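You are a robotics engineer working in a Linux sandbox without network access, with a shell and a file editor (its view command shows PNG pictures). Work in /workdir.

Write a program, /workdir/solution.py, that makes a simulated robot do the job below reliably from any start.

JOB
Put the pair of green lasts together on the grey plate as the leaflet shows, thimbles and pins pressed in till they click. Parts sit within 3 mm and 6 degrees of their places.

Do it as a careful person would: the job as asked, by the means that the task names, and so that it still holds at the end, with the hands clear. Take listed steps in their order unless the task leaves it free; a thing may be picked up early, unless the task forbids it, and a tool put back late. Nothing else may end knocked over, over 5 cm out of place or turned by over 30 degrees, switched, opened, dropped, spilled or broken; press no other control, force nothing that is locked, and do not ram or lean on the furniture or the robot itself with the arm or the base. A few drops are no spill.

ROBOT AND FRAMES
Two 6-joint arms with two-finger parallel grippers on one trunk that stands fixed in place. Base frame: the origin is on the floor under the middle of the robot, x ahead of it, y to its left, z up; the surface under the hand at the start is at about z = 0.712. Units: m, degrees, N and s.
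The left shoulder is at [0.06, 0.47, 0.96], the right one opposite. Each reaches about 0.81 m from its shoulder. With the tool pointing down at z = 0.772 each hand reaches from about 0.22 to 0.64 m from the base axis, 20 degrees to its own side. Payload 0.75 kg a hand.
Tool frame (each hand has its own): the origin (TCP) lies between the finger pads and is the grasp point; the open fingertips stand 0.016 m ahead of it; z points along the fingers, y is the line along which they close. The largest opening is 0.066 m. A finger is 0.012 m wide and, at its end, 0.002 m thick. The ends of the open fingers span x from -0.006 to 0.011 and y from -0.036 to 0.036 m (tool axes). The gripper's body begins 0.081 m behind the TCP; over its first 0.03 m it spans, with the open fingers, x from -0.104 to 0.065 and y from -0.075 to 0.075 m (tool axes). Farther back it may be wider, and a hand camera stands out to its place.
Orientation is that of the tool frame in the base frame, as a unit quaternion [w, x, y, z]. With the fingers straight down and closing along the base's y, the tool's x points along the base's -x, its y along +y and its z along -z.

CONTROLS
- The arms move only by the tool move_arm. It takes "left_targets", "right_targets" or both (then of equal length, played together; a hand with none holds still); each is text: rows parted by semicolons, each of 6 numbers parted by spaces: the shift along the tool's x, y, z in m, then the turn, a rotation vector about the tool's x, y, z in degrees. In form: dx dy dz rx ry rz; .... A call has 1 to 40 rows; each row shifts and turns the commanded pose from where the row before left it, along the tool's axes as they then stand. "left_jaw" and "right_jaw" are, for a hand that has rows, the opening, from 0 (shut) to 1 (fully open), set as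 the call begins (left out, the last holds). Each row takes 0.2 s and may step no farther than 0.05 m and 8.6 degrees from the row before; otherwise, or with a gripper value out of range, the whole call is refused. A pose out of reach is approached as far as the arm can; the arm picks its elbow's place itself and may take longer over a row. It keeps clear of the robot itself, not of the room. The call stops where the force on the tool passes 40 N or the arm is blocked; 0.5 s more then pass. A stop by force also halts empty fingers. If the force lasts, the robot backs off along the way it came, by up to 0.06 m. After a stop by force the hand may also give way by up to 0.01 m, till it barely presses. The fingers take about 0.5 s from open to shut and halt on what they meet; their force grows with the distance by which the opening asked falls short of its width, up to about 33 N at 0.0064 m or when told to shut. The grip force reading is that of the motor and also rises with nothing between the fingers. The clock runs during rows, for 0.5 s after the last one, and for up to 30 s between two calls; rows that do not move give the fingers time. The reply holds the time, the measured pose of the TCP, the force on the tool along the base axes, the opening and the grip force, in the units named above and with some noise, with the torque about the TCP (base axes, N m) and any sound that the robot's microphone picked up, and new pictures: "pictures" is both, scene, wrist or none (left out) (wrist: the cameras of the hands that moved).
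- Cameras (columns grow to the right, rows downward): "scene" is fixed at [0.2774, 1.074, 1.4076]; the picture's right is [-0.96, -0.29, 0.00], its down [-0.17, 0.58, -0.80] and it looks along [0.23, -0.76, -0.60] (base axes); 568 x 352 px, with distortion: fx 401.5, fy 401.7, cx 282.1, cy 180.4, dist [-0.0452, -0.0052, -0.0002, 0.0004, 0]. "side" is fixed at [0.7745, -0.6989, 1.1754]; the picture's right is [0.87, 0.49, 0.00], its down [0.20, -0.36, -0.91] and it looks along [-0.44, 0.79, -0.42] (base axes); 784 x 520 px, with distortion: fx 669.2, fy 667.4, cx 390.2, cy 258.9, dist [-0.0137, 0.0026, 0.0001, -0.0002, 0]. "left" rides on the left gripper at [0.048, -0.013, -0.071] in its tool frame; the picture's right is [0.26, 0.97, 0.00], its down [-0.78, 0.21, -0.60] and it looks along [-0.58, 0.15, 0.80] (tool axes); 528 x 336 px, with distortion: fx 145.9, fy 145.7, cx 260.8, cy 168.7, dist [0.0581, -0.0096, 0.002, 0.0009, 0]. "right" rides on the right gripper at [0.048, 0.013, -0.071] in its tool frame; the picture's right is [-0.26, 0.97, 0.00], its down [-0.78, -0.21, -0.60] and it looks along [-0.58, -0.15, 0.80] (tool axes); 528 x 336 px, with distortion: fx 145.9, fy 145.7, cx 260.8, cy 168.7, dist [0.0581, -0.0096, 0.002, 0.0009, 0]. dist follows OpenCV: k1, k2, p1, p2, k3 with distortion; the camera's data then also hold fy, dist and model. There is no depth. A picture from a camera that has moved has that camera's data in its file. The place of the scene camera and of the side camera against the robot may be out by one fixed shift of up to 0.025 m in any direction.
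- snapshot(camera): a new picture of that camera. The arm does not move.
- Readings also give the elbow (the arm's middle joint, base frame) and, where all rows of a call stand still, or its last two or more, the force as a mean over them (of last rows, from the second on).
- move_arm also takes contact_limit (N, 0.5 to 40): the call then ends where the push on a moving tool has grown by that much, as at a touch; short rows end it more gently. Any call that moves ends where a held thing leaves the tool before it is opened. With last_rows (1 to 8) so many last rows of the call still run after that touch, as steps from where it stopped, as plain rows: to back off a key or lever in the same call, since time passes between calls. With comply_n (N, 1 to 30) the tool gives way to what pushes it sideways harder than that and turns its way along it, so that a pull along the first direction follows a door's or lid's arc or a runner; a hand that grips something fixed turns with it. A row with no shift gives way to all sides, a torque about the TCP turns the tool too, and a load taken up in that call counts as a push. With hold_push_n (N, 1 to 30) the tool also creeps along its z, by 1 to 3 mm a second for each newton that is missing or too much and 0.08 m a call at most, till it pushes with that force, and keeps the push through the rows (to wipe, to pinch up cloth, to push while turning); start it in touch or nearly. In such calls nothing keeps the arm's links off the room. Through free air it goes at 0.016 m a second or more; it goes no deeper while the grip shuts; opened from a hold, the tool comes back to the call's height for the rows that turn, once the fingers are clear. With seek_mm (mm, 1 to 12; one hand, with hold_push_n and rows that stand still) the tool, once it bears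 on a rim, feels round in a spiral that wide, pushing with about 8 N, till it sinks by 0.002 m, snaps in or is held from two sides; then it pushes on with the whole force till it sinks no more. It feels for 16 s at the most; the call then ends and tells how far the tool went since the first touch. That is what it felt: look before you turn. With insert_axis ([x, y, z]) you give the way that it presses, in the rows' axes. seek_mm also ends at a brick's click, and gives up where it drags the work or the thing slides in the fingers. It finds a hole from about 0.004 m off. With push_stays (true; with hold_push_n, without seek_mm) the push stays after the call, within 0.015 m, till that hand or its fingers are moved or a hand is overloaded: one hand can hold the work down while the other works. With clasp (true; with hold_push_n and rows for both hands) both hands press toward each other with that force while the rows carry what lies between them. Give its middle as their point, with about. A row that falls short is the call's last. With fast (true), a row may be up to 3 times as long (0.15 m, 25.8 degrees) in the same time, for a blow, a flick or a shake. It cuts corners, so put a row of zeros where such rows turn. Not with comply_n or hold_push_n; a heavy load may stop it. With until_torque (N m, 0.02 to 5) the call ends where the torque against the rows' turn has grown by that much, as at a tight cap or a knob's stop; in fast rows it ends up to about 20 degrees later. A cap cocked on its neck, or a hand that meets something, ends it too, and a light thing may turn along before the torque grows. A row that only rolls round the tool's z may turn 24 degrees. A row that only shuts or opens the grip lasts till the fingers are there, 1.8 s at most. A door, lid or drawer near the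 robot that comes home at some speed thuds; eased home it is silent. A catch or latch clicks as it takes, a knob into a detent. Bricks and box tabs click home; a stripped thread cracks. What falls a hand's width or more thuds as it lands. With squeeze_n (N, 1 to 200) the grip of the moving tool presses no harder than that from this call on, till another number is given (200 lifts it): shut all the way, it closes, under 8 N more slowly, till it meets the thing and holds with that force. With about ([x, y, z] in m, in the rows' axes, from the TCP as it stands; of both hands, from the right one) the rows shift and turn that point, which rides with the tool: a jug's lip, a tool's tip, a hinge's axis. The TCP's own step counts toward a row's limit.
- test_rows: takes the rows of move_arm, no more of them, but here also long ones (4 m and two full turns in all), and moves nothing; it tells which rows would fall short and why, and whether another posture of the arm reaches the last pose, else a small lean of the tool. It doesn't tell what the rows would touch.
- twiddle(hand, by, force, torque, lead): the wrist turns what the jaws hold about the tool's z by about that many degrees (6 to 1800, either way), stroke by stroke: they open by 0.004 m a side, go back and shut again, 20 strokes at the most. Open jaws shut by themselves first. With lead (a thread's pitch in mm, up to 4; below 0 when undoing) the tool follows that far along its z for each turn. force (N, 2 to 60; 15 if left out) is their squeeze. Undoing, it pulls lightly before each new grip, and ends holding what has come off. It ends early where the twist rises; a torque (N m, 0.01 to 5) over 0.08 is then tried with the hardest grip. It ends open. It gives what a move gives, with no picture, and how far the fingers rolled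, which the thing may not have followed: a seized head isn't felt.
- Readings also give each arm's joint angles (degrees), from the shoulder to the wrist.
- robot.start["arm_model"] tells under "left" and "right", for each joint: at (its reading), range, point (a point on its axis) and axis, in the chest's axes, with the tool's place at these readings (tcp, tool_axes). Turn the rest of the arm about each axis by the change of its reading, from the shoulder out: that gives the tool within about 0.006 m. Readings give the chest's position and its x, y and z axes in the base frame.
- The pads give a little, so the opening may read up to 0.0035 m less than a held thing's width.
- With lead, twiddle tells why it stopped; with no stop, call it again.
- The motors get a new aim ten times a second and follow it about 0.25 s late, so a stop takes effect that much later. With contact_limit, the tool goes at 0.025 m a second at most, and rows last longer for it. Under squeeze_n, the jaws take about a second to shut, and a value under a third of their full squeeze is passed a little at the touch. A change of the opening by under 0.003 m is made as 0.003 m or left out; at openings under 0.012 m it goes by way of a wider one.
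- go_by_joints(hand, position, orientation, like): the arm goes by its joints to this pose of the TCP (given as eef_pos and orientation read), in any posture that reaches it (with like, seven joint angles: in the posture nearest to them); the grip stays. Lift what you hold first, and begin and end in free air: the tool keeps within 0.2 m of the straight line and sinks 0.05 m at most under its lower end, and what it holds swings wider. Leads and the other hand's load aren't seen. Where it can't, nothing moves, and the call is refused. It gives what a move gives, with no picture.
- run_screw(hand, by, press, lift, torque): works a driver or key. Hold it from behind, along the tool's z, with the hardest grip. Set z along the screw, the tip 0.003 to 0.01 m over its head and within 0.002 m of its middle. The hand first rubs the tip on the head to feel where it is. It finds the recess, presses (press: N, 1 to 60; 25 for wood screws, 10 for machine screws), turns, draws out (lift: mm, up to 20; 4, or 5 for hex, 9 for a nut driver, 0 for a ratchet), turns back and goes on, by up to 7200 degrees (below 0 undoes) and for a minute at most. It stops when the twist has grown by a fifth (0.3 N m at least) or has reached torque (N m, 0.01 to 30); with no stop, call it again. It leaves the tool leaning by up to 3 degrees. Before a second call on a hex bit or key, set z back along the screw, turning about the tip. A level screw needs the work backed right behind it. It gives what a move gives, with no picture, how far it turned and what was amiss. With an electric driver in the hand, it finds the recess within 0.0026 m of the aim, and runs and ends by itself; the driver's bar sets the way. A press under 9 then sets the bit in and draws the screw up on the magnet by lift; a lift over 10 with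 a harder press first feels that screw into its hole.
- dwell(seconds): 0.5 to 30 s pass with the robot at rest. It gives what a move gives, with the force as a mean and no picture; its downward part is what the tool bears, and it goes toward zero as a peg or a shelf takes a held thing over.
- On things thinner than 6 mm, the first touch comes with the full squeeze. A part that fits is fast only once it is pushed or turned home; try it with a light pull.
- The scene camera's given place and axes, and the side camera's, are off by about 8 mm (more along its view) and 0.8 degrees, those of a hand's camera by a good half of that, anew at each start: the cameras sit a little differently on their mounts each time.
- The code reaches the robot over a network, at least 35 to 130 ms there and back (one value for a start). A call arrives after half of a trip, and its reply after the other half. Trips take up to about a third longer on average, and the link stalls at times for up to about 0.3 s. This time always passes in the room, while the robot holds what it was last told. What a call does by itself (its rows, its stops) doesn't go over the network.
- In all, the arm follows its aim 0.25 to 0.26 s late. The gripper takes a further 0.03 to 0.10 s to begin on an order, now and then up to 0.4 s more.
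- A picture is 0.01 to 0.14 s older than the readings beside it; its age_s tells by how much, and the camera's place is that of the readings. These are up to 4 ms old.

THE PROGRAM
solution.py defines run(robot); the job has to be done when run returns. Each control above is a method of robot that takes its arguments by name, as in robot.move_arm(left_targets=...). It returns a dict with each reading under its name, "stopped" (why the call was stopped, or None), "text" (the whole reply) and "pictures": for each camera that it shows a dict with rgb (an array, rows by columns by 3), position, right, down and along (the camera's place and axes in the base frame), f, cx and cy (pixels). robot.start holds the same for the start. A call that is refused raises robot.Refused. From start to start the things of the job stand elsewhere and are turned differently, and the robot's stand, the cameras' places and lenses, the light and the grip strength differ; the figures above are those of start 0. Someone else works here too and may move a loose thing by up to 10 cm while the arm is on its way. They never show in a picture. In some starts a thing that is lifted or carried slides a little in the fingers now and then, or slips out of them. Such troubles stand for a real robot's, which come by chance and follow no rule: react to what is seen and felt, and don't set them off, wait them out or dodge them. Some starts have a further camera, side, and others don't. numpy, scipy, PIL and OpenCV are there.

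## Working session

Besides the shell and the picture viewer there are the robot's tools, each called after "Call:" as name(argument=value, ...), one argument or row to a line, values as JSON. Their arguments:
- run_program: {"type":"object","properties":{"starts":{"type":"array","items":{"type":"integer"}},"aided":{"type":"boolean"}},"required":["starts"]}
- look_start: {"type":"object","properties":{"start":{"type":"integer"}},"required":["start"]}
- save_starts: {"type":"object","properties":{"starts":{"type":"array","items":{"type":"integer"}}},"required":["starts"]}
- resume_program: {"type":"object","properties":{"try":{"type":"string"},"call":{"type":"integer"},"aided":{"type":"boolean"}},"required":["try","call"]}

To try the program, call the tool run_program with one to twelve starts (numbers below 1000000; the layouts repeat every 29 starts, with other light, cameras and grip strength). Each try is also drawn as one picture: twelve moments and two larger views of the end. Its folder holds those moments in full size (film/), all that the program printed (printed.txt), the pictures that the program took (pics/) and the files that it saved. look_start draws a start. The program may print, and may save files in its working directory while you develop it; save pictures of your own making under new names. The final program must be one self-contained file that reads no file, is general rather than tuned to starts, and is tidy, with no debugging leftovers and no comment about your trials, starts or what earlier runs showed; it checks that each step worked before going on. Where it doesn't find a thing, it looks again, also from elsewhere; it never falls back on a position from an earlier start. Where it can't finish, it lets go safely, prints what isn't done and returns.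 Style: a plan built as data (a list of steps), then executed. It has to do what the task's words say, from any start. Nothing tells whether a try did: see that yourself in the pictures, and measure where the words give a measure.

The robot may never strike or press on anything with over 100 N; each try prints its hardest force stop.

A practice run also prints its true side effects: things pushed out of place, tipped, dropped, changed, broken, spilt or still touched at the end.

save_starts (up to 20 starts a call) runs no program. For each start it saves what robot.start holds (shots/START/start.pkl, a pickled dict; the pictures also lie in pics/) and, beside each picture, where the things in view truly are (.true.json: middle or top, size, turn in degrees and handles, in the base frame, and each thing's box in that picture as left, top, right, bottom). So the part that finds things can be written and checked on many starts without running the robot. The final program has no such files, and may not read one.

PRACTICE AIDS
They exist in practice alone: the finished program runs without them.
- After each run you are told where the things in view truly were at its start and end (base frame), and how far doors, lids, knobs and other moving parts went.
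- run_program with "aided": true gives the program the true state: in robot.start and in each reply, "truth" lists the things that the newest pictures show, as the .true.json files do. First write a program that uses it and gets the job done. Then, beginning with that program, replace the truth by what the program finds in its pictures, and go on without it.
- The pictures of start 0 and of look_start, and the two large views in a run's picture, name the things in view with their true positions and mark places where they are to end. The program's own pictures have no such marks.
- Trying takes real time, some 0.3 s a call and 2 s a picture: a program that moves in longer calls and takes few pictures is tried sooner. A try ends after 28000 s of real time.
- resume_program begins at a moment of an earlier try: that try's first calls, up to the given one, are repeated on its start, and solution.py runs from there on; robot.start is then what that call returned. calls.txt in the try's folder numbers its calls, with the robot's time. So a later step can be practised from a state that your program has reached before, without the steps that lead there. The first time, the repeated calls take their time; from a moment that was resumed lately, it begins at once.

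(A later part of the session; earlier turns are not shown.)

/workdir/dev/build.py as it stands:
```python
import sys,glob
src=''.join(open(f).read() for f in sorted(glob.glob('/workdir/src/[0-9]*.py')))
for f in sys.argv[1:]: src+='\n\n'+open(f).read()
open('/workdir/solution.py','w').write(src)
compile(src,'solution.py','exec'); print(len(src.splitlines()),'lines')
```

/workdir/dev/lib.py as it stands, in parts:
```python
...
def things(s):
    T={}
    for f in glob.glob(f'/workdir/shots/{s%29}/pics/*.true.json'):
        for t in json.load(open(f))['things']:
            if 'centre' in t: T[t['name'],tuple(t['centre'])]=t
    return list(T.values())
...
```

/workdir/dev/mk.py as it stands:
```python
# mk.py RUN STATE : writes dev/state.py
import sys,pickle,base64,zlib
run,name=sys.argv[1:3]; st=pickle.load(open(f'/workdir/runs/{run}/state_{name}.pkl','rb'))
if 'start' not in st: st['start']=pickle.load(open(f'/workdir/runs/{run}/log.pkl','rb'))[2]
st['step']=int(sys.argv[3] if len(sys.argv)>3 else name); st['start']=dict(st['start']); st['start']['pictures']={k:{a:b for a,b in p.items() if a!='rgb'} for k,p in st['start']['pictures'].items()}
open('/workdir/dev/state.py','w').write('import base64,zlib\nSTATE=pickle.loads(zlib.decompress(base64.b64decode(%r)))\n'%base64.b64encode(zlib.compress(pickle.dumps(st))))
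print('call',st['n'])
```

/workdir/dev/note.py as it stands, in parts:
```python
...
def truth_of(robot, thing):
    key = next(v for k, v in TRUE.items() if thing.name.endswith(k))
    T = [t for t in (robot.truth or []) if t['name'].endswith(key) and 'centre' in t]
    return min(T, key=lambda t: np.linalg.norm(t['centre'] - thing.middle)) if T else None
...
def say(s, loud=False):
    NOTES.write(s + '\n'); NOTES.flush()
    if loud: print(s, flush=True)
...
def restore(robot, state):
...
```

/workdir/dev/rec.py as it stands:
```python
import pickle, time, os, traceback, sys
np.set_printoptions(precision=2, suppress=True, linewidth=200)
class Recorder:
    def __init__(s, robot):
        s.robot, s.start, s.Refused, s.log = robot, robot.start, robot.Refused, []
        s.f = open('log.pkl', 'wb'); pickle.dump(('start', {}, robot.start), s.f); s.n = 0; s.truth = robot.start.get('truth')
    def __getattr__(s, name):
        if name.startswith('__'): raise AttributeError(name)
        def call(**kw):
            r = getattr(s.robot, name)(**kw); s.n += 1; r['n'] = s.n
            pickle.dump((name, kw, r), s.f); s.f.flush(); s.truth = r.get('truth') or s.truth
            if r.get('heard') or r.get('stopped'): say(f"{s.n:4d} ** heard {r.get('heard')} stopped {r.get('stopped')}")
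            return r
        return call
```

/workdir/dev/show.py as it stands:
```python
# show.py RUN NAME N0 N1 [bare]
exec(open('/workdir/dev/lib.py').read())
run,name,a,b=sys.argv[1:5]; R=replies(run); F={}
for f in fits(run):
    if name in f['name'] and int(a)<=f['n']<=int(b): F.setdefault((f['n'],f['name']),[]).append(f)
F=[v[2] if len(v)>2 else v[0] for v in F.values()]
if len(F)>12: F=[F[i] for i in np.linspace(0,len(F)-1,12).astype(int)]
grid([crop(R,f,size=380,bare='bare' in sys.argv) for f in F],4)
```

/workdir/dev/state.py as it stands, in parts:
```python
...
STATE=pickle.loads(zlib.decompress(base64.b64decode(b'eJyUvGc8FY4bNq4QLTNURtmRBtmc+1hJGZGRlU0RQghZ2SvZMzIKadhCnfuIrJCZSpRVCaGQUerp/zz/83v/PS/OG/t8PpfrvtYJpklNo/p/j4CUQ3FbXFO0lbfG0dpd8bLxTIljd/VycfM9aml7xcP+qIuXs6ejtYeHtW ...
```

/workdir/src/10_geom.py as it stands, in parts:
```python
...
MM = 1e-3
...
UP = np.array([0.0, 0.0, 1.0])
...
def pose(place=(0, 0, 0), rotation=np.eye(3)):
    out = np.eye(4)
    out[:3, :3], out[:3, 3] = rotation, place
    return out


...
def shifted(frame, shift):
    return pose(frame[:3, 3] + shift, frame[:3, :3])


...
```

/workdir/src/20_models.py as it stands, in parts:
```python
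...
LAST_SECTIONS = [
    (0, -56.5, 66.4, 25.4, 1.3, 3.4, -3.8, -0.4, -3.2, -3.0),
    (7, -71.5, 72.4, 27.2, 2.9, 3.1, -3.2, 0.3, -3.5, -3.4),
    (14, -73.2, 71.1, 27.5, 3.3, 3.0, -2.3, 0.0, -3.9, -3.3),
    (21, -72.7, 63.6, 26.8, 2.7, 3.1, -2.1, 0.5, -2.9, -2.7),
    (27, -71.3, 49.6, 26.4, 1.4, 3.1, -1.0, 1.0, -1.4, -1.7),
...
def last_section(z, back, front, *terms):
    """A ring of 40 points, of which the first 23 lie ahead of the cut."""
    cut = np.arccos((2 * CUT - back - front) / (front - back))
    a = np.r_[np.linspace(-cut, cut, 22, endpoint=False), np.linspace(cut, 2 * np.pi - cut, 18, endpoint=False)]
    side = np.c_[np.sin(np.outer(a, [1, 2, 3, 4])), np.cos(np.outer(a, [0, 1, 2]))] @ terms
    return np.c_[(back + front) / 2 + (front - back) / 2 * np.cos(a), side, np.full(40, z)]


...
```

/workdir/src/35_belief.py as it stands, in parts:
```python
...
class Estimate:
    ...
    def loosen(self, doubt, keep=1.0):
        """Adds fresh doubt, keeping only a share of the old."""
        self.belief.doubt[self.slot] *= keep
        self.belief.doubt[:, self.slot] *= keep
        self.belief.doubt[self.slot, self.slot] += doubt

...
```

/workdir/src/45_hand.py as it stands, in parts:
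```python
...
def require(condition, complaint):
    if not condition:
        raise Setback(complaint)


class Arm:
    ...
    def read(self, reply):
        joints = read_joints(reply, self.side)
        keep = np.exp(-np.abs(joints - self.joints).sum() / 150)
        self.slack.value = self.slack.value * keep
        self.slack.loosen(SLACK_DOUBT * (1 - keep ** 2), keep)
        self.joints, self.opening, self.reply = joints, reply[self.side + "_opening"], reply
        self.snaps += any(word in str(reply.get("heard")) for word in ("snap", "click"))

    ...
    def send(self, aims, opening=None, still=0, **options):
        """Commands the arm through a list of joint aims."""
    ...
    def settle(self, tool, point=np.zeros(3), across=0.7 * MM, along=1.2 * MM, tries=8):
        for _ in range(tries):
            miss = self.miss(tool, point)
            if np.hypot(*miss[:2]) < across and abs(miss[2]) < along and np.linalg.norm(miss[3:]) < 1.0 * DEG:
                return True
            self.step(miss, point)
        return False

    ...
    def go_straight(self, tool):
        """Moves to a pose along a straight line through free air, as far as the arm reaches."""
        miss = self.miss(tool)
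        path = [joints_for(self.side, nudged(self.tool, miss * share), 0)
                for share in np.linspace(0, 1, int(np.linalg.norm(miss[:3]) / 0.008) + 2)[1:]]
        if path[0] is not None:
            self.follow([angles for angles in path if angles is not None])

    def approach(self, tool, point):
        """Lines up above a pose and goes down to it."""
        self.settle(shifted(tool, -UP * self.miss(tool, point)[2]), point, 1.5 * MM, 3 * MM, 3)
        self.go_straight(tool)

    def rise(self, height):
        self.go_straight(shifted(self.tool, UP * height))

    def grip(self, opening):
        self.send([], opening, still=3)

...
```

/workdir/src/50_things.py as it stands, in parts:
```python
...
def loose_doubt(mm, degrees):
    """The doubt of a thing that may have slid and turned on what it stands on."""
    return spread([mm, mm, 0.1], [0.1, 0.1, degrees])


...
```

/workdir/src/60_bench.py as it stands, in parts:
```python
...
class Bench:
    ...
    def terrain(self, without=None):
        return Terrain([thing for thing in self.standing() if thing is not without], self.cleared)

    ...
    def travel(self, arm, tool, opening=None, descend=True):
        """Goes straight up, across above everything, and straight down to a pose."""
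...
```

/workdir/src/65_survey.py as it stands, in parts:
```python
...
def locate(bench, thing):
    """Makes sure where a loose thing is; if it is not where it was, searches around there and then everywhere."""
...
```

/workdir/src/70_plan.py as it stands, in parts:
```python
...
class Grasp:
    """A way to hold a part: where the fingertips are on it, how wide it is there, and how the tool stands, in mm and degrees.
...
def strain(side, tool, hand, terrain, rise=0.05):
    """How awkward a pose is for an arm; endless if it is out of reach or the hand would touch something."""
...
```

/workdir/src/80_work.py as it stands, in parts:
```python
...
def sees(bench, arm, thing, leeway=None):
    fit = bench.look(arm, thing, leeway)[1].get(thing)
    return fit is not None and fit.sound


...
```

```bash
cd /workdir; grep -h -A3 -E "== (left|right) block" runs/017_start*/notes.txt | grep -E "in hand|lifted|!!!!|\*\*" | cut -c1-90 | awk '/in hand/{printf "\n%s", substr($0,1,80); next} {printf "  => %s", substr($0,1,30)}'; echo; python3 - <<'E'
exec(open('/workdir/dev/lib.py').read())
for t in things(0):
    print(t['name'],t.get('size'),{k:v for k,v in t.items() if k not in('name','size','box','centre')})
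E
```

```text
 533 in hand        l op 43.3 F [-3  2  6] d 0.3 -0.2 -1.1 | -0.2 -0.1 -0.1  T [  => !!!! the left block has left t
 555 in hand        l op 42.6 F [ 2 -2  7] d 0.2 -0.1 -0.1 | 0.1 0.5 -0.5  T [34  =>  557 ** heard None stopped sto
 589 in hand        l op 42.8 F [ 2 -1  6] d 0.7 -0.1 -0.5 | 0.3 0.6 0.1  T [349  =>  591 ** heard None stopped sto
 625 in hand        l op 41.7 F [ 2 -1  1] d -1.4 -0.1 1.0 | 0.4 0.0 0.0  T [347  => !!!! the left block has left t
 657 in hand        l op 40.7 F [ 0 -1  0] d 1.9 -0.0 2.1 | 0.2 1.0 -0.4  T [348  =>  658 ** heard None stopped sto
 679 in hand        l op 41.4 F [-6  3  5] d -0.3 -0.4 0.2 | -0.2 0.1 0.2  T [35  =>  680 ** heard None stopped sto
 712 in hand        l op 42.7 F [ 0  0 12] d -1.1 -0.1 -0.5 | 0.3 0.2 -0.1  T [3  =>  714 lifted         l op 40.5 
 386 in hand        l op 42.8 F [-4  4  8] d 1.8 -0.1 0.2 | -0.4 0.2 -0.1  T [29  =>  387 ** heard None stopped sto
 416 in hand        l op 43.5 F [1 0 9] d -0.7 0.8 0.4 | -1.0 -0.5 1.2  T [283 2  =>  417 ** heard None stopped sto
 452 in hand        l op 43.5 F [ 0 -1  2] d -0.9 -0.1 -1.2 | -0.3 -0.1 0.4  T [  =>  454 lifted         l op 43.5 
 502 in hand        r op 42.1 F [-3  0  4] d -0.3 0.1 0.1 | 0.3 -0.2 0.0  T [ 42  =>  503 ** heard None stopped sto
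 532 in hand        r op 43.0 F [4 2 0] d 0.4 -0.0 -1.0 | 0.1 0.1 0.3  T [ 409 -  =>  534 lifted         r op 43.0 
 488 in hand        l op 43.4 F [-1  0  8] d 0.3 -0.0 -1.2 | -0.1 -0.1 -0.2  T [  =>  490 lifted         l op 43.4 
 543 in hand        r op 43.3 F [1 2 2] d 0.2 -0.1 -0.4 | -0.2 0.5 -0.6  T [ 334  =>  545 lifted         r op 43.3 
 418 in hand        l op 42.8 F [1 0 0] d -0.7 -0.2 -0.8 | 0.5 0.1 -1.0  T [310   =>  420 lifted         l op 42.8 
 470 in hand        r op 43.1 F [5 3 0] d -0.3 0.3 -0.7 | -0.4 0.3 -0.3  T [ 364  =>  472 lifted         r op 43.1 
 448 in hand        l op 42.5 F [-2  2  2] d 2.4 -0.0 -0.2 | 0.5 0.5 -0.6  T [29  =>  450 lifted         l op 42.2 
 504 in hand        r op 42.5 F [-2 -1  2] d 2.7 0.1 -0.2 | -0.1 0.7 -0.3  T [ 4  =>  506 lifted         r op 42.5 
 396 in hand        l op 41.8 F [-5  2  6] d 1.3 -0.1 -0.0 | 0.1 0.5 -0.3  T [37  =>  398 lifted         l op 41.2 
 442 in hand        l op 40.9 F [1 0 3] d -0.5 -0.7 -0.7 | 0.2 -0.4 1.0  T [464   =>  444 lifted         l op 40.9 
 500 in hand        r op 42.3 F [-7  0  1] d 1.1 0.2 -0.7 | -0.6 -0.1 0.3  T [ 5  =>  502 lifted         r op 42.3 
 512 in hand        l op 43.2 F [1 1 8] d 0.3 -0.2 -0.7 | 0.2 -0.1 0.3  T [345 2  =>  514 lifted         l op 40.8 
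 615 in hand        l op 43.4 F [-3  3  4] d 0.8 -0.0 -1.2 | 1.0 -0.2 0.5  T [28  =>  617 lifted         l op 43.4 
 648 in hand        l op 42.0 F [ 1 -2  0] d -0.6 0.0 0.8 | 0.4 0.3 0.4  T [340   =>  650 lifted         l op 42.0 
 706 in hand        r op 42.3 F [4 4 0] d 0.6 -0.1 1.7 | -0.4 0.6 -0.7  T [ 354   =>  708 lifted         r op 42.3 
 467 in hand        l op 42.0 F [ 1  1 10] d 0.6 0.1 0.2 | -0.6 0.2 -0.4  T [351  =>  469 lifted         l op 42.0 
 510 in hand        r op 42.6 F [-4 -4  4] d -0.4 0.1 -0.0 | -0.0 0.2 -0.3  T [   =>  512 lifted         r op 42.6 
 545 in hand        l op 42.2 F [ 2 -4  0] d -0.1 0.4 0.6 | -0.2 0.2 -0.3  T [36  =>  547 lifted         l op 42.2 
heel plate [0.032, 0.04, 0.013] {'yaw': 24.0, 'tilt': 0, 'foot_top_z': [0.712, 0.725]}
left last body [0.145, 0.06, 0.063] {'yaw': 1.0, 'tilt': 0, 'foot_top_z': [0.712, 0.775]}
left instep block [0.062, 0.047, 0.031] {'yaw': 3.0, 'tilt': 0, 'foot_top_z': [0.712, 0.743]}
heel plate [0.032, 0.04, 0.013] {'yaw': -8.0, 'tilt': 0, 'foot_top_z': [0.712, 0.725]}
right last body [0.145, 0.06, 0.063] {'yaw': 1.0, 'tilt': 0, 'foot_top_z': [0.712, 0.775]}
right instep block [0.062, 0.047, 0.031] {'yaw': 1.0, 'tilt': 0, 'foot_top_z': [0.712, 0.743]}
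pair tie [0.108, 0.016, 0.036] {'yaw': -2.0, 'tilt': 0, 'foot_top_z': [0.716, 0.752]}
steel thimble [0.016, 0.016, 0.032] {'yaw': 14.0, 'tilt': 86, 'foot_top_z': [0.707, 0.73]}
brass pin [0.013, 0.013, 0.059] {'yaw': -101.0, 'tilt': 0, 'foot_top_z': [0.716, 0.775]}
steel thimble [0.016, 0.016, 0.032] {'yaw': 143.0, 'tilt': 86, 'foot_top_z': [0.707, 0.73]}
brass pin [0.013, 0.013, 0.059] {'yaw': -101.0, 'tilt': 0, 'foot_top_z': [0.716, 0.775]}
pairing plate [0.18, 0.176, 0.03] {'yaw': -90.0, 'tilt': 0, 'foot_top_z': [0.712, 0.742]}
pin rack [0.03, 0.17, 0.022] {'yaw': -101.0, 'tilt': 0, 'foot_top_z': [0.712, 0.734]}
tie rest [0.11, 0.026, 0.022] {'yaw': -2.0, 'tilt': 0, 'foot_top_z': [0.712, 0.734]}
heel strap None {'handles': [[0.372, 0.383, 0.766]], 'moves': 'turns', 'axis': [0.0, 0.0, -1.0], 'pivot': [0.377, 0.428, 0.759], 'now': 0.0, 'shut_open': [0.0, 150.0]}
right shoe last [0.145, 0.06, 0.063] {'yaw': -2.0, 'tilt': 0, 'foot_top_z': [0.717, 0.78]}
```

```bash
cd /workdir; cat > tmp/tap.py <<'E'
exec(open('/workdir/dev/lib.py').read())
xs=np.array([-22,-18,-14,-10,-6,-2,4,10,16])
print('x',xs)
W={}
for s in LAST_SECTIONS:
    r=last_section(*s); a=r[11:31] ; b=np.r_[r[31:],r[:12]]
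    up=r[11:32]; lo=np.r_[r[31:],r[:12]]
    yu=np.interp(xs,up[::-1,0],up[::-1,1]); yl=np.interp(xs,lo[:,0],lo[:,1])
    print(s[0],'up',yu.round(1),'lo',yl.round(1),'w',(yu-yl).round(1))
E
python3 tmp/tap.py; python3 dev/show.py 017_start60 "left block" 500 560 bare
```

```text
x [-22 -18 -14 -10  -6  -2   4  10  16]
0 up [20.3 20.6 20.9 21.5 22.2 23.  24.4 25.7 26.7] lo [-14.6 -14.8 -14.9 -15.5 -16.4 -17.3 -19.2 -21.2 -23.1] w [34.9 35.4 35.8 36.9 38.6 40.3 43.5 46.9 49.8]
7 up [23.4 24.1 24.8 25.6 26.4 27.3 28.5 29.5 30.3] lo [-15.2 -15.9 -16.7 -17.5 -18.6 -19.7 -21.5 -23.3 -25.1] w [38.6 40.1 41.5 43.  45.  47.  49.9 52.8 55.3]
14 up [24.3 25.  25.6 26.3 26.9 27.6 28.5 29.3 29.7] lo [-16.6 -17.4 -18.1 -18.9 -20.  -21.  -22.6 -24.2 -25.8] w [41.  42.3 43.7 45.2 46.9 48.6 51.1 53.5 55.5]
21 up [24.2 24.8 25.4 26.  26.6 27.3 28.  28.7 28.8] lo [-17.  -17.7 -18.4 -19.2 -20.2 -21.2 -22.6 -24.1 -25.2] w [41.1 42.5 43.8 45.2 46.8 48.4 50.7 52.8 54.1]
27 up [25.  25.3 25.7 26.1 26.4 26.7 26.9 26.8 26.5] lo [-19.3 -19.8 -20.2 -20.7 -21.3 -21.8 -22.6 -23.3 -23.7] w [44.3 45.1 45.9 46.8 47.7 48.5 49.6 50.1 50.2]
32.5 up [24.9 25.  25.  25.1 25.1 25.  24.8 24.3 23.3] lo [-21.1 -21.2 -21.3 -21.4 -21.5 -21.6 -21.7 -21.6 -21.1] w [46.  46.1 46.3 46.5 46.6 46.7 46.5 45.9 44.4]
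39 up [22.6 22.5 22.4 22.2 22.  21.7 21.  19.6 17. ] lo [-20.4 -20.3 -20.2 -20.1 -19.9 -19.7 -19.  -17.8 -15.2] w [43.  42.8 42.6 42.3 41.9 41.4 40.  37.4 32.3]
47 up [18.5 18.4 18.3 18.  17.7 17.2 15.6 12.   0.8] lo [-16.4 -16.3 -16.2 -16.  -15.7 -15.2 -13.7 -10.2   0.8] w [34.9 34.7 34.4 34.  33.4 32.4 29.3 22.2  0. ]
55 up [15.9 15.9 15.8 15.5 15.  14.1 11.   0.8  0.8] lo [-13.6 -13.5 -13.5 -13.3 -12.9 -12.1  -9.2   0.8   0.8] w [29.5 29.4 29.2 28.8 27.9 26.2 20.3  0.   0. ]
63.2 up [13.2 13.1 12.8 12.4 11.5  9.7  1.   1.   1. ] lo [-11.  -10.9 -10.7 -10.3  -9.5  -7.7   1.    1.    1. ] w [24.3 24.  23.5 22.7 21.  17.5  0.   0.   0. ]
```

View /workdir/tmp/g.png

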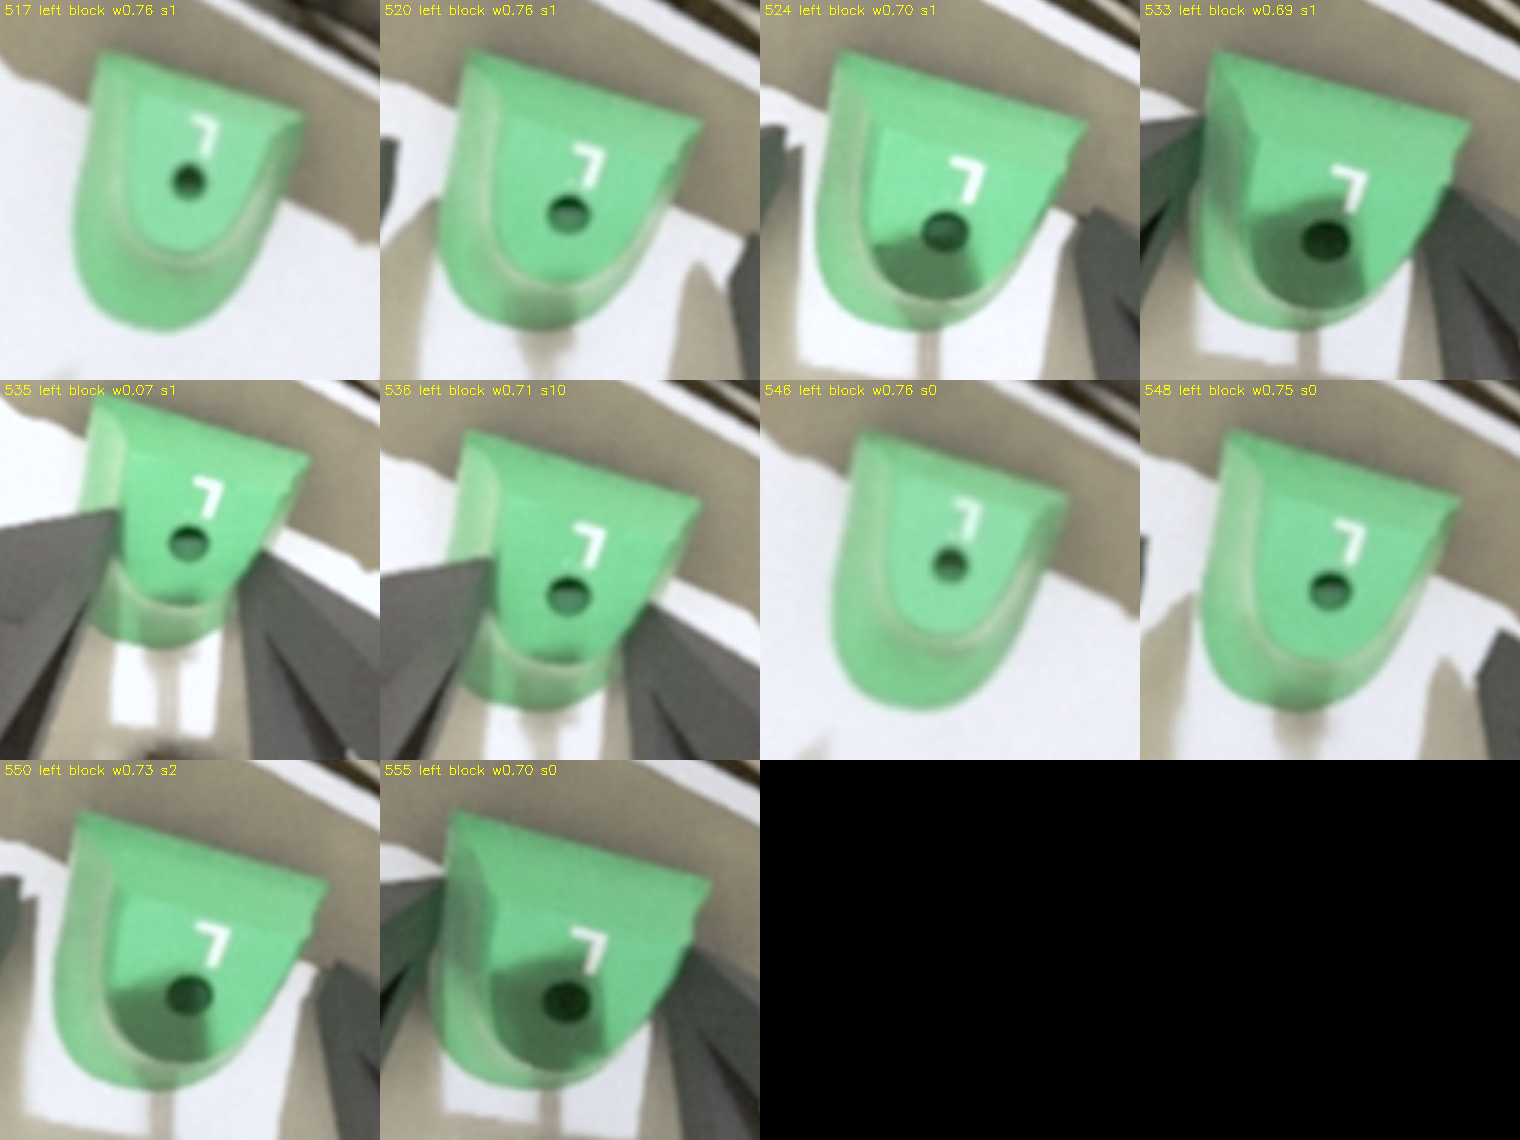

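```bash
cd /workdir; for s in 58 69; do echo == $s; grep -B7 -A3 -m1 '\*\* heard None' runs/017_start$s/notes.txt | cut -c1-170; done; echo; for s in 68 72; do echo == $s; grep -B6 -A1  '!!!!' runs/017_start$s/notes.txt | cut -c1-170 | head -42; done
```

```text
== 58
 291 hover True     l op 52.3 F [ 8 -9 -6] d 0.2 -0.0 1.3 | -0.0 0.0 0.2  T [454  61 767] y0 t1 est [448.8  62.6 768.1] y-0 t0
 299 down, short 1.9 l op 52.3 F [ 1  0 15] d -0.3 0.6 -1.4 | 0.2 0.0 0.1  T [454  61 756] y0 t1 est [449.3  62.1 757.3] y-0 t0
 307 measured True  l op 66.0 F [-10   9  -1] d -0.1 0.5 -1.7 | 0.5 -1.2 -0.1  T [455  61 756] y0 t1 est [449.8  62.4 757.5] y0 t1
 307 == left body cost 0.7 seat l op 66.0 F [-10   9  -1]  T [455  61 756] y0 t1 est [449.8  62.4 757.5] y0 t1
 319 at grasp       l op 66.0 F [ 1 -1  2] d -0.2 0.6 -0.6 | 0.2 0.3 0.2  T [455  61 756] y0 t1 est [450.   62.  757.5] y0 t1
 322 in hand        l op 51.9 F [0 0 0] d -0.6 0.3 -1.9 | -0.2 0.0 0.2  T [455  62 756] y0 t1 est [450.6  62.7 757.3] y-0 t1
 324 lifted         l op 51.9 F [ 2 -2 -6] d -0.6 0.3 -1.9 | -0.2 0.0 0.2  T [455  62 774] y0 t1 est [450.5  63.1 774.8] y-0 t1
 325 ** heard None stopped stopped in row 5 (left hand): the held thing left the tool; the commanded pose is now the measured one
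!!!! the left arm was stopped: stopped in row 5 (left hand): the held thing left the tool; the commanded pose is now the measured one
!!!! the left body is not in sight
!!!! the left body is not in sight
== 69
 311 hover True     r op 23.4 F [-3 -5  2] d 1.2 -0.6 -2.4 | -0.1 -0.2 -0.3  T [301 -23 736] y-3 t1 est [304.9 -19.5 735.8] y1 t0
 319 down, short 0.1 r op 23.4 F [-1  0  5] d -0.7 -0.6 0.4 | -0.1 0.1 0.1  T [303 -23 729] y-4 t1 est [306.7 -19.5 728.2] y0 t0
 327 measured True  r op 66.0 F [1 2 2] d 0.0 -1.1 0.6 | 0.4 -1.9 3.3  T [303 -23 728] y-4 t0 est [306.2 -19.  728. ] y-3 t2
saved 2 327
 333 == left body cost 0.4 seat l op 66.0 F [-7  5  0]  T [365 175 744] y2 t0 est [367.  180.1 743.3] y3 t0
 340 at grasp       l op 66.0 F [-4  4  2] d -0.3 -0.0 0.0 | 0.0 0.2 0.1  T [365 175 744] y2 t0 est [367.1 180.6 743.4] y2 t0
 343 in hand        l op 52.0 F [-4  4  5] d 0.8 0.8 -0.4 | -0.4 0.2 0.1  T [365 174 744] y2 t0 est [366.8 180.  743.4] y2 t0
 344 ** heard None stopped stopped in row 4 (left hand): the held thing left the tool; the commanded pose is now the measured one
!!!! the left arm was stopped: stopped in row 4 (left hand): the held thing left the tool; the commanded pose is now the measured one
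 361 == left body cost 0.4 seat l op 65.8 F [-6  5  1]  T [364 175 744] y-2 t0 est [365.8 180.2 743.6] y-1 t0
 369 at grasp       l op 65.8 F [-4  3  2] d 0.1 0.7 0.2 | 0.3 0.1 0.1  T [364 175 744] y-2 t0 est [365.5 180.  743.6] y-2 t0

== 68
 522 hover True     l op 40.8 F [-6  9  1] d -3.9 2.2 -1.3 | -0.0 0.2 0.2  T [416  10 783] y0 t0 est [414.7   9.9 782.6] y-0 t1
 526 hover True     l op 40.8 F [ 0  0 -4] d 0.2 0.0 1.0 | -0.0 0.0 -0.1  T [412  13 780] y0 t0 est [410.4  12.2 780.1] y0 t0
 530 down, short 5.4 l op 40.6 F [ 2 -2  8] d -1.2 3.1 -4.9 | 0.2 0.2 0.1  T [413  10 779] y0 t5 est [411.8   9.2 777. ] y-0 t1
 532 hover True     l op 40.3 F [ 3 -4 -3] d -0.0 0.3 4.3 | -0.5 -0.1 0.1  T [412  12 777] y0 t2 est [410.7  11.8 776.9] y0 t0
 539 down, short 14.8 l op 28.1 F [ 3 -4 16] d -1.3 0.8 -14.3 | 0.3 0.5 -0.2  T [413  12 771] y1 t0 est [411.8  11.5 786.4] y0 t1
 540 ** heard None stopped stopped in row 4 (left hand): the held thing left the tool; the commanded pose is now the measured one
!!!! the left arm was stopped: stopped in row 4 (left hand): the held thing left the tool; the commanded pose is now the measured one
!!!! the left block is not in sight
!!!! the left block is not in sight
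!!!! the left block is not in sight
!!!! the left block is not in sight
!!!! the left block is not in sight
!!!! the left block is not in sight
!!!! the left block is not in sight
!!!! the left block is not in sight
== 72
 318 lifted         l op 52.1 F [ 3 -2 -6] d 0.4 0.7 -0.2 | -1.0 0.2 0.0  T [413 197 762] y-9 t1 est [418.3 193.3 761. ] y-9 t1
 326 hover True     l op 52.1 F [-5  6  0] d 1.4 -0.6 1.7 | -0.4 -0.3 0.1  T [403  62 767] y0 t1 est [407.5  56.8 767.5] y-1 t1
 339 down, short 0.7 l op 52.1 F [ 0  2 14] d -0.8 -0.6 -0.2 | -0.0 -0.1 -0.1  T [405  62 756] y0 t0 est [409.6  57.1 756. ] y-0 t0
 347 measured True  l op 66.1 F [-7  9  0] d -1.1 -0.9 -0.5 | -0.0 -0.2 -0.3  T [405  62 756] y0 t0 est [409.9  57.4 756.4] y-0 t0
saved 3 347
 353 == right body cost 0.4 seat r op 65.5 F [-6 -5  0]  T [ 405 -137  744] y5 t0 est [ 408.9 -144.3  743.5] y4 t0
!!!! the right body is not where it was
 372 == right body cost 2.3 seat r op 65.5 F [-5 -6 -1]  T [ 340 -153  744] y6 t0 est [ 342.7 -160.2  743.6] y5 t0
--
saved 8 596
 602 == left block cost 0.6 seat l op 65.5 F [-2  1  2]  T [281 182 727] y94 t0 est [286.5 176.4 727. ] y95 t1
 612 at grasp       l op 55.4 F [-2  4  2] d -0.3 -0.1 0.5 | -0.4 0.1 0.3  T [281 182 727] y94 t0 est [287.1 176.5 727. ] y94 t0
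 615 in hand        l op 43.4 F [-3  3  4] d 0.8 -0.0 -1.2 | 1.0 -0.2 0.5  T [282 182 728] y94 t0 est [287.9 176.6 727.2] y93 t1
 617 lifted         l op 43.4 F [ 4 -4 -5] d 0.8 -0.0 -1.2 | 1.0 -0.2 0.5  T [281 181 747] y94 t0 est [287.1 176.1 746.9] y93 t1
 618 ** heard None stopped stopped in row 7 (left hand): the held thing left the tool; the commanded pose is now the measured one
!!!! the left arm was stopped: stopped in row 7 (left hand): the held thing left the tool; the commanded pose is now the measured one
 635 == left block cost 1.6 seat l op 65.8 F [0 0 2]  T [341 165 727] y165 t0 est [348.1 160.1 727.3] y165 t0
--
 744 at grasp       r op 26.0 F [0 0 2] d -0.3 0.6 -0.3 | 0.2 0.0 0.2  T [ 382 -275  745] y-90 t0 est [ 383.3 -282.9  746.1] y-2 t1
 747 in hand        r op 11.5 F [1 0 2] d -0.3 -0.1 -0.3 | 0.1 -0.0 -0.0  T [ 382 -276  746] y-90 t0 est [ 383.2 -283.4  746.1] y-2 t1
 753 lifted         r op 11.5 F [-2 -1 -5] d -0.4 -0.1 0.0 | 0.1 -0.0 -0.0  T [ 384 -274  789] y-90 t0 est [ 384.4 -281.3  790. ] y-2 t1
 762 hover True     r op 11.5 F [ 9 14 -1] d -1.2 -0.6 -1.8 | -0.1 0.2 0.5  T [393  59 824] y167 t8 est [401.   58.1 820.9] y-105 t1
 784 down, short 0.0 r op 11.8 F [-1  0  0] d -4.1 -4.0 8.9 | 0.5 -0.4 0.1  T [390  53 801] y163 t41 est [404.3  61.8 790.7] y-105 t1
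 791 measured False r op 66.1 F [ 7 13 -1] d -3.7 -4.4 -5.4 | 0.2 -0.6 -0.0  T [397  11 729] y99 t85 est [404.   62.2 778.3] y-105 t1
!!!! the left pin is not seen in its place
!!!! the left pin is not in sight
!!!! the left pin is not in sight
!!!! the left pin is not in sight
!!!! the left pin is not in sight
!!!! the left pin is not in sight
!!!! the left pin is not in sight
!!!! the left pin is not in sight
!!!! the left pin is not in sight
```

```bash
cd /workdir; cat > dev/x1.py <<'E'
def run(robot):
    robot = Recorder(robot)
    try:
        b = restore(robot, STATE); thing = b.things['left block']; arm = b.arms['left']
        locate(b, thing)
        for x, z, sq in VARIANTS:
            gs = [Grasp((x, 1.2, z), 45, yaw, p, 0, abs(p) / 25, play=4, spare=11) for yaw in (0, 180) for p in (0, 10, -10)]
            st = {g: strain('left', shifted(thing.frame @ g.tool, UP * 0.004), g.hand, b.terrain(without=thing)) + g.cost for g in gs}
            grasp = min(st, key=st.get)
            goal = lambda h: shifted(thing.frame @ grasp.tool, UP * h)
            try:
                b.travel(arm, goal(0.02), grasp.opening, descend=False)
                for h in (0.03, 5 * MM):
                    require(sees(b, arm, thing, loose_doubt(5, 8)), 'unseen')
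                    arm.approach(goal(h), grasp.pad)
                sees(b, arm, thing)
                arm.settle(goal(0), grasp.pad, 0.9 * MM, 0.6 * MM, 6)
                miss = arm.miss(goal(0), grasp.pad)[:3] / MM; f0 = arm.reply['left_ft_force'][2]
                arm.grip(0.048); arm.send([], 0, still=3, squeeze_n=sq); arm.send([], still=3)
                o1, g1, f1, z1 = arm.opening / MM, arm.reply['left_grip_force'], arm.reply['left_ft_force'][2], arm.miss(goal(0), grasp.pad)[2] / MM
                tool = arm.tool
                try:
                    arm.rise(0.012); o2 = arm.opening / MM
                    arm.send([], still=10, pictures='wrist'); o3 = arm.opening / MM
                    t = truth_of(robot, thing)
                    say(f"x {x} z {z} sq {sq} pitch {gs.index(grasp)} miss {miss.round(1)} F {f0:.0f}>{f1:.0f} dz {-z1:.1f} g {g1:.0f} op {o1:.1f} {o2:.1f} {o3:.1f}  Tz {t['centre'][2]/MM:.0f} t{t['tilt']}", True)
                    if o3 > o1 - 3: arm.go_straight(shifted(tool, UP * 0.001))
                except Setback as e:
                    say(f"x {x} z {z} sq {sq} miss {miss.round(1)} F {f0:.0f}>{f1:.0f} g {g1:.0f} op {o1:.1f} LOST", True)
                arm.send([], 0.056, still=3, squeeze_n=200); arm.rise(0.03)
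                thing.pose.loosen(loose_doubt(3, 4))
            except Setback as e:
                say(str(e), True); arm.grip(0.06); locate(b, thing)
    except Exception:
        say(traceback.format_exc(), True)
VARIANTS = [(-16, 2, 200), (-8, 2, 200), (-16, 4.5, 200), (-8, 4.5, 10), (-16, 2, 10), (-8, 4.5, 200), (-16, 0, 200), (-16, 20, 200), (-16, 20, 10), (-16,-1,10)] * 2
E
python3 dev/mk.py 017_start60 8; python3 dev/build.py dev/rec.py dev/note.py dev/state.py dev/x1.py
```

```text
call 509
1811 lines
```

Call:
resume_program(
  try="017_start60",
  call=509,
  aided=true,
)

```text
start 60: the program ran to its end; ended at 1606 s after 407 calls; force stops 0; side effects: none; picture: runs/018_start60/film.png
truly, at the start (base frame, m): heel plate middle [0.432, 0.351, 0.718], turned -136.0 degrees; left last body middle [0.442, 0.272, 0.744], turned -6.0 degrees; left instep block middle [0.347, 0.371, 0.727], turned 10.0 degrees; heel plate middle [0.383, -0.284, 0.718], turned 112.0 degrees; right last body middle [0.486, -0.062, 0.743], turned 95.0 degrees; right instep block middle [0.395, -0.085, 0.727], turned 14.0 degrees; pair tie middle [0.466, 0.409, 0.734], turned 5.0 degrees; steel thimble middle [0.485, -0.239, 0.719], turned -80.0 degrees; brass pin middle [0.451, -0.18, 0.745], turned -85.0 degrees; steel thimble middle [0.373, -0.01, 0.719], turned 120.0 degrees; brass pin middle [0.494, -0.177, 0.745], turned -85.0 degrees; tie rest middle [0.466, 0.409, 0.723], turned 5.0 degrees; heel strap middle [0.356, 0.504, 0.765], turned to 0.0 degrees (shut 0.0, open 150.0); pin rack middle [0.473, -0.178, 0.723], turned -85.0 degrees; pairing plate middle [0.454, 0.12, 0.727], turned -90.0 degrees; right shoe last middle [0.407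, 0.503, 0.748], turned -2.0 degrees
truly, at the end (base frame, m): heel plate middle [0.403, 0.163, 0.728], turned 1.0 degrees; left last body middle [0.454, 0.161, 0.756], turned -2.0 degrees; left instep block middle [0.363, 0.36, 0.727], turned 29.0 degrees; heel plate middle [0.403, 0.076, 0.728], turned 0.0 degrees; right last body middle [0.454, 0.079, 0.756], turned 2.0 degrees; right instep block middle [0.395, -0.085, 0.727], turned 14.0 degrees; pair tie middle [0.466, 0.409, 0.734], turned 5.0 degrees; brass pin middle [0.451, -0.18, 0.745], turned -85.0 degrees; steel thimble middle [0.413, 0.076, 0.774], turned -155.0 degrees; brass pin middle [0.494, -0.177, 0.745], turned -85.0 degrees; tie rest middle [0.466, 0.409, 0.723], turned 5.0 degrees; heel strap middle [0.356, 0.504, 0.765], turned to 0.0 degrees (shut 0.0, open 150.0); right shoe last middle [0.407, 0.503, 0.748], turned -2.0 degrees; right lasted sandal middle [0.407, 0.501, 0.747], turned -2.0 degrees; heel strap middle [0.356, 0.585, 0.765], turned to 0.0 degrees (shut 0.0, open 150.0); left shoe last middle [0.407, 0.584, 0.748], turned 0.0 degrees
truly, parts that move: heel strap turns from 0 (shut) to 150 (open) degrees: 0 at the start, 0 to 0 on the way, 0 at the end; heel strap turns from 0 (shut) to 150 (open) degrees: 0 at the start, 0 to 0 on the way, 0 at the end; heel strap turns from 0 (shut) to 150 (open) degrees: 0 at the start, 0 to 0 on the way, 0 at the end; heel strap turns from 0 (shut) to 150 (open) degrees: 0 at the start, 0 to 0 on the way, 0 at the end
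x -16 z 2 sq 200 pitch 1 miss [ 0.4  0.8 -0.5] F -2>0 dz 0.6 g 31 op 43.5 43.5 43.5  Tz 740 t0
x -8 z 2 sq 200 pitch 1 miss [-0.6  0.5 -0.3] F -5>0 dz 0.5 g 31 op 44.4 44.4 44.4  Tz 739 t0
x -16 z 4.5 sq 200 pitch 1 miss [ 0.7 -0.1  0.1] F -5>-0 dz 1.2 g 31 op 41.9 41.9 41.9  Tz 741 t1
x -8 z 4.5 sq 10 pitch 0 miss [-0.2  0.1 -0.1] F 2>3 dz 0.1 g 8 op 43.1 42.1 42.1  Tz 739 t3
x -16 z 2 sq 10 pitch 1 miss [ 0.1  0.4 -0.3] F -5>0 dz 0.3 g 8 op 44.2 44.2 44.2  Tz 739 t0
x -8 z 4.5 sq 200 pitch 0 miss [-1.1  1.1 -0.3] F 3>5 dz 0.2 g 31 op 42.1 29.5 29.5  Tz 727 t0
x -16 z 0 sq 200 pitch 1 miss [-1.   0.5 -1.4] F 16>23 dz 1.1 g 31 op 44.2 44.2 44.2  Tz 739 t1
x -16 z 20 sq 200 miss [ 0.3 -0.6 -0. ] F -4>-0 g 31 op 28.7 LOST
unseen
x -16 z -1 sq 10 pitch 1 miss [-2.4  0.5 -2.4] F 14>24 dz 2.0 g 9 op 45.2 44.9 44.9  Tz 743 t1
x -16 z 2 sq 200 pitch 1 miss [ 0.6 -0.1 -0.6] F 1>2 dz 0.3 g 30 op 43.5 43.5 43.5  Tz 744 t1
x -8 z 2 sq 200 pitch 0 miss [-0.3  0.3 -0.3] F 2>3 dz -0.0 g 31 op 44.2 29.3 29.3  Tz 727 t0
x -16 z 4.5 sq 200 pitch 0 miss [-0.1 -0.1 -0.4] F 2>2 dz 0.5 g 31 op 41.9 41.9 41.9  Tz 743 t1
x -8 z 4.5 sq 10 miss [ 0.6 -0.5  0.9] F 2>3 g 8 op 44.2 LOST
x -16 z 2 sq 10 pitch 0 miss [-1.7  0.8 -0.5] F 4>2 dz 0.1 g 8 op 44.2 44.2 44.2  Tz 743 t1
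x -8 z 4.5 sq 200 pitch 0 miss [-0.9  1.3 -0.1] F 3>9 dz 0.1 g 32 op 42.6 26.9 26.7  Tz 727 t0
x -16 z 0 sq 200 pitch 0 miss [-0.8  0.9 -0.6] F 4>9 dz 0.4 g 31 op 44.4 44.4 44.4  Tz 741 t0
x -16 z 20 sq 200 miss [-1.   1.8 -0. ] F 2>7 g 31 op 30.7 LOST
x -16 z 20 sq 10 miss [-0.4 -0.5  0.5] F 2>1 g 8 op 32.8 LOST
x -16 z -1 sq 10 pitch 0 miss [-1.5  0.3 -1.9] F 18>19 dz 1.6 g 8 op 45.4 44.9 44.9  Tz 742 t1
```

```bash
cd /workdir; for s in 63 73; do echo == $s; sed -n '/== left pin/,$p' runs/017_start$s/notes.txt | grep -v -E "not in sight|at grasp" | cut -c1-175 | head -34; done
```

```text
== 63
 570 == left pin cost 0.5 seat r op 65.9 F [2 1 3]  T [ 433 -406  745] y-85 t0 est [ 437.  -407.   745.2] y5 t1
 584 in hand        r op 11.8 F [8 1 1] d 0.2 -0.3 1.1 | 0.1 0.2 -0.0  T [ 432 -406  746] y-85 t1 est [ 436.7 -407.8  745.2] y5 t1
 591 lifted         r op 11.8 F [-1  0 -5] d 0.2 -0.2 0.1 | 0.1 -6.9 0.0  T [ 435 -407  787] y-85 t1 est [ 440.6 -407.2  787.3] y5 t8
 599 hover True     r op 11.8 F [ 0 -1  2] d 0.9 1.2 1.5 | 0.1 -0.3 0.1  T [392 -41 819] y-74 t9 est [396.9 -39.4 818.7] y16 t1
 607 down, short 16.5 r op 11.8 F [ 6  6 13] d -1.8 -2.0 -16.0 | -0.4 0.4 -0.1  T [393 -39 817] y-74 t12 est [399.3 -36.4 816.7] y16 t1
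 609 hover True     r op 11.8 F [ 6  7 -2] d -1.0 -3.2 -2.0 | -0.5 0.5 0.7  T [392 -38 823] y-74 t12 est [398.2 -35.2 822.3] y16 t0
 614 hover True     r op 11.8 F [-5 -7  0] d 0.1 -0.5 1.1 | 0.3 0.1 0.3  T [391 -40 820] y-73 t12 est [397.1 -37.5 819.1] y16 t1
 623 down, short 0.0 r op 11.6 F [2 2 4] d 1.9 1.4 1.7 | 0.4 -0.4 -0.2  T [387 -46 802] y-64 t28 est [395.6 -39.3 799. ] y17 t2
 630 measured False r op 65.9 F [ -8 -10   0] d 1.2 1.3 -7.2 | 0.5 -0.6 -0.0  T [429 -82 729] y98 t85 est [395.5 -39.4 781.2] y17 t2
!!!! the left pin is not seen in its place
== 73
 574 == left pin cost 2.0 seat r op 65.9 F [-6 -4  0]  T [ 400 -188  745] y-100 t0 est [ 393.8 -189.6  745.4] y-11 t1
 589 in hand        r op 11.5 F [-3 -5  2] d -0.1 -0.1 -1.2 | -0.0 0.2 0.0  T [ 400 -188  746] y-100 t1 est [ 394.3 -191.2  745.5] y-12 t1
 596 lifted         r op 11.5 F [ 2  2 -4] d -0.1 -0.1 -1.2 | -0.0 0.2 0.0  T [ 398 -188  786] y-100 t1 est [ 393.1 -191.1  786.6] y-12 t1
 604 hover True     r op 11.5 F [2 3 2] d 1.7 2.1 4.9 | 0.5 -0.5 0.1  T [393 159 812] y16 t2 est [384.6 158.  814.3] y108 t1
 611 hover True     r op 11.5 F [-1  0 -4] d -0.9 -0.4 -1.3 | 0.1 0.0 0.0  T [396 161 818] y16 t2 est [387.  160.  820.5] y108 t0
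 621 down, short 0.0 r op 11.5 F [2 4 5] d 0.4 -0.6 1.9 | -0.1 0.2 0.1  T [395 161 796] y16 t2 est [385.6 160.1 797.8] y108 t1
 624 measured True  r op 20.6 F [ 1  2 -3] d -0.1 -0.8 -22.6 | -0.1 -0.1 -0.0  T [395 161 796] y16 t2 est [386.5 160.4 795.4] y108 t0
saved 11 624
 632 press          l op 0.0 F [0 0 3] d 0.1 -0.6 -26.9 | -0.2 0.1 0.0  T [395 161 796] y16 t2 est [385.6 159.1 796.8] y108 t0
 650 ** heard snap stopped None
 650 pressed 1      l op 0.0 F [-1  3 18] d -0.4 -0.8 1.4 | 0.0 0.3 0.2  T [395 161 772] y16 t2 est [385.6 159.1 796.8] y108 t0 SNAP
saved 12 651
 657 == right pin cost 1.0 seat r op 65.7 F [-4 -3  1]  T [ 442 -196  745] y-99 t0 est [ 437.4 -196.9  745.5] y-13 t0
 668 in hand        r op 11.5 F [ 0 -1  2] d -0.1 -0.0 -0.5 | -0.1 -0.4 0.0  T [ 443 -196  746] y-100 t0 est [ 436.9 -196.4  745.4] y-14 t0
 675 lifted         r op 11.5 F [ 0 -1 -5] d -0.1 -0.0 -0.5 | -0.1 -0.3 0.0  T [ 443 -196  784] y-100 t1 est [ 436.9 -196.3  783.1] y-14 t0
 687 hover True     r op 11.5 F [0 2 2] d 1.2 -0.9 -0.9 | -0.1 -0.1 -0.3  T [391  76 820] y-162 t1 est [384.4  75.  820.6] y-76 t1
 692 down, short 17.2 r op 11.5 F [2 4 8] d 0.1 -1.6 -16.7 | -0.4 -0.2 0.1  T [392  75 816] y-164 t4 est [385.5  75.5 816.8] y-76 t1
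 694 hover True     r op 11.5 F [ 0  1 -3] d -1.0 -1.2 0.5 | -0.4 -0.4 0.8  T [393  75 819] y-164 t4 est [386.4  74.9 819.1] y-76 t1
 699 down, short 16.7 r op 11.5 F [ 5  8 12] d -1.9 -2.8 -16.2 | -0.6 0.4 0.0  T [393  76 816] y-165 t5 est [386.9  76.4 816.2] y-76 t1
 701 hover True     r op 11.5 F [ 0  1 -4] d -1.0 -1.0 1.8 | -0.3 0.1 0.5  T [393  74 817] y-165 t5 est [387.3  74.4 817.7] y-76 t1
 708 down, short 17.0 r op 11.5 F [3 2 7] d -1.6 -1.4 -16.5 | -0.3 0.1 -0.1  T [393  74 816] y-165 t6 est [386.7  74.8 816.5] y-75 t1
 710 hover True     r op 11.5 F [ 2  1 -4] d -2.4 -1.8 1.2 | -0.3 0.1 0.3  T [392  74 818] y-165 t6 est [386.2  75.1 818.3] y-75 t1
 716 hover True     r op 11.5 F [-5 -9  0] d -0.4 0.1 0.7 | 0.0 0.2 -0.0  T [390  72 819] y-164 t6 est [384.1  73.4 818.8] y-75 t1
 720 down, short 16.9 r op 11.5 F [-3 -2  7] d 0.8 -2.5 -16.4 | -0.6 0.1 -0.1  T [390  74 816] y-165 t7 est [384.1  75.7 816.4] y-75 t1
 722 hover True     r op 11.5 F [ 2  1 -2] d -1.3 0.7 0.2 | -0.2 0.2 0.2  T [392  72 819] y-165 t7 est [386.   73.7 819.2] y-75 t1
 730 down, short 16.7 r op 11.5 F [ 5  7 10] d -1.2 -4.0 -16.2 | -0.8 0.3 0.2  T [391  74 816] y-166 t9 est [385.8  77.  816.2] y-75 t1
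 732 hover True     r op 11.5 F [ 2  3 -4] d -1.0 0.6 0.6 | 3.6 -0.8 -0.0  T [392  73 819] y-166 t9 est [386.4  73.6 818.8] y-75 t5
 739 down, short 16.5 r op 11.5 F [ 2  4 10] d -0.6 -0.9 -16.1 | -0.4 0.2 -0.1  T [391  73 816] y-165 t6 est [385.4  74.2 816.1] y-75 t1
!!!! the right pin does not go in
 749 hover True     r op 11.5 F [0 1 2] d -1.5 -0.7 -2.7 | -0.1 0.4 -0.0  T [ 445 -197  796] y-105 t2 est [ 438.1 -196.3  794.7] y-14 t1
 771 down, short 0.0 r op 11.5 F [1 1 2] d -1.0 -0.6 0.8 | -0.1 0.2 -0.2  T [ 444 -197  746] y-105 t2 est [ 437.7 -196.4  744.7] y-14 t1
 780 == right pin cost 0.9 seat r op 65.5 F [-5 -4  0]  T [ 444 -196  745] y-105 t0 est [ 438.6 -196.6  744.7] y-15 t1
 792 in hand        r op 11.5 F [1 0 2] d -0.8 -0.2 -0.3 | 0.1 -0.3 -0.0  T [ 444 -196  746] y-105 t1 est [ 438.1 -195.9  744.7] y-16 t0
 798 lifted         r op 11.5 F [ 0  0 -4] d -0.8 -0.2 -0.3 | 0.1 -0.3 -0.0  T [ 445 -198  788] y-105 t1 est [ 438.5 -197.8  787.2] y-16 t1
```

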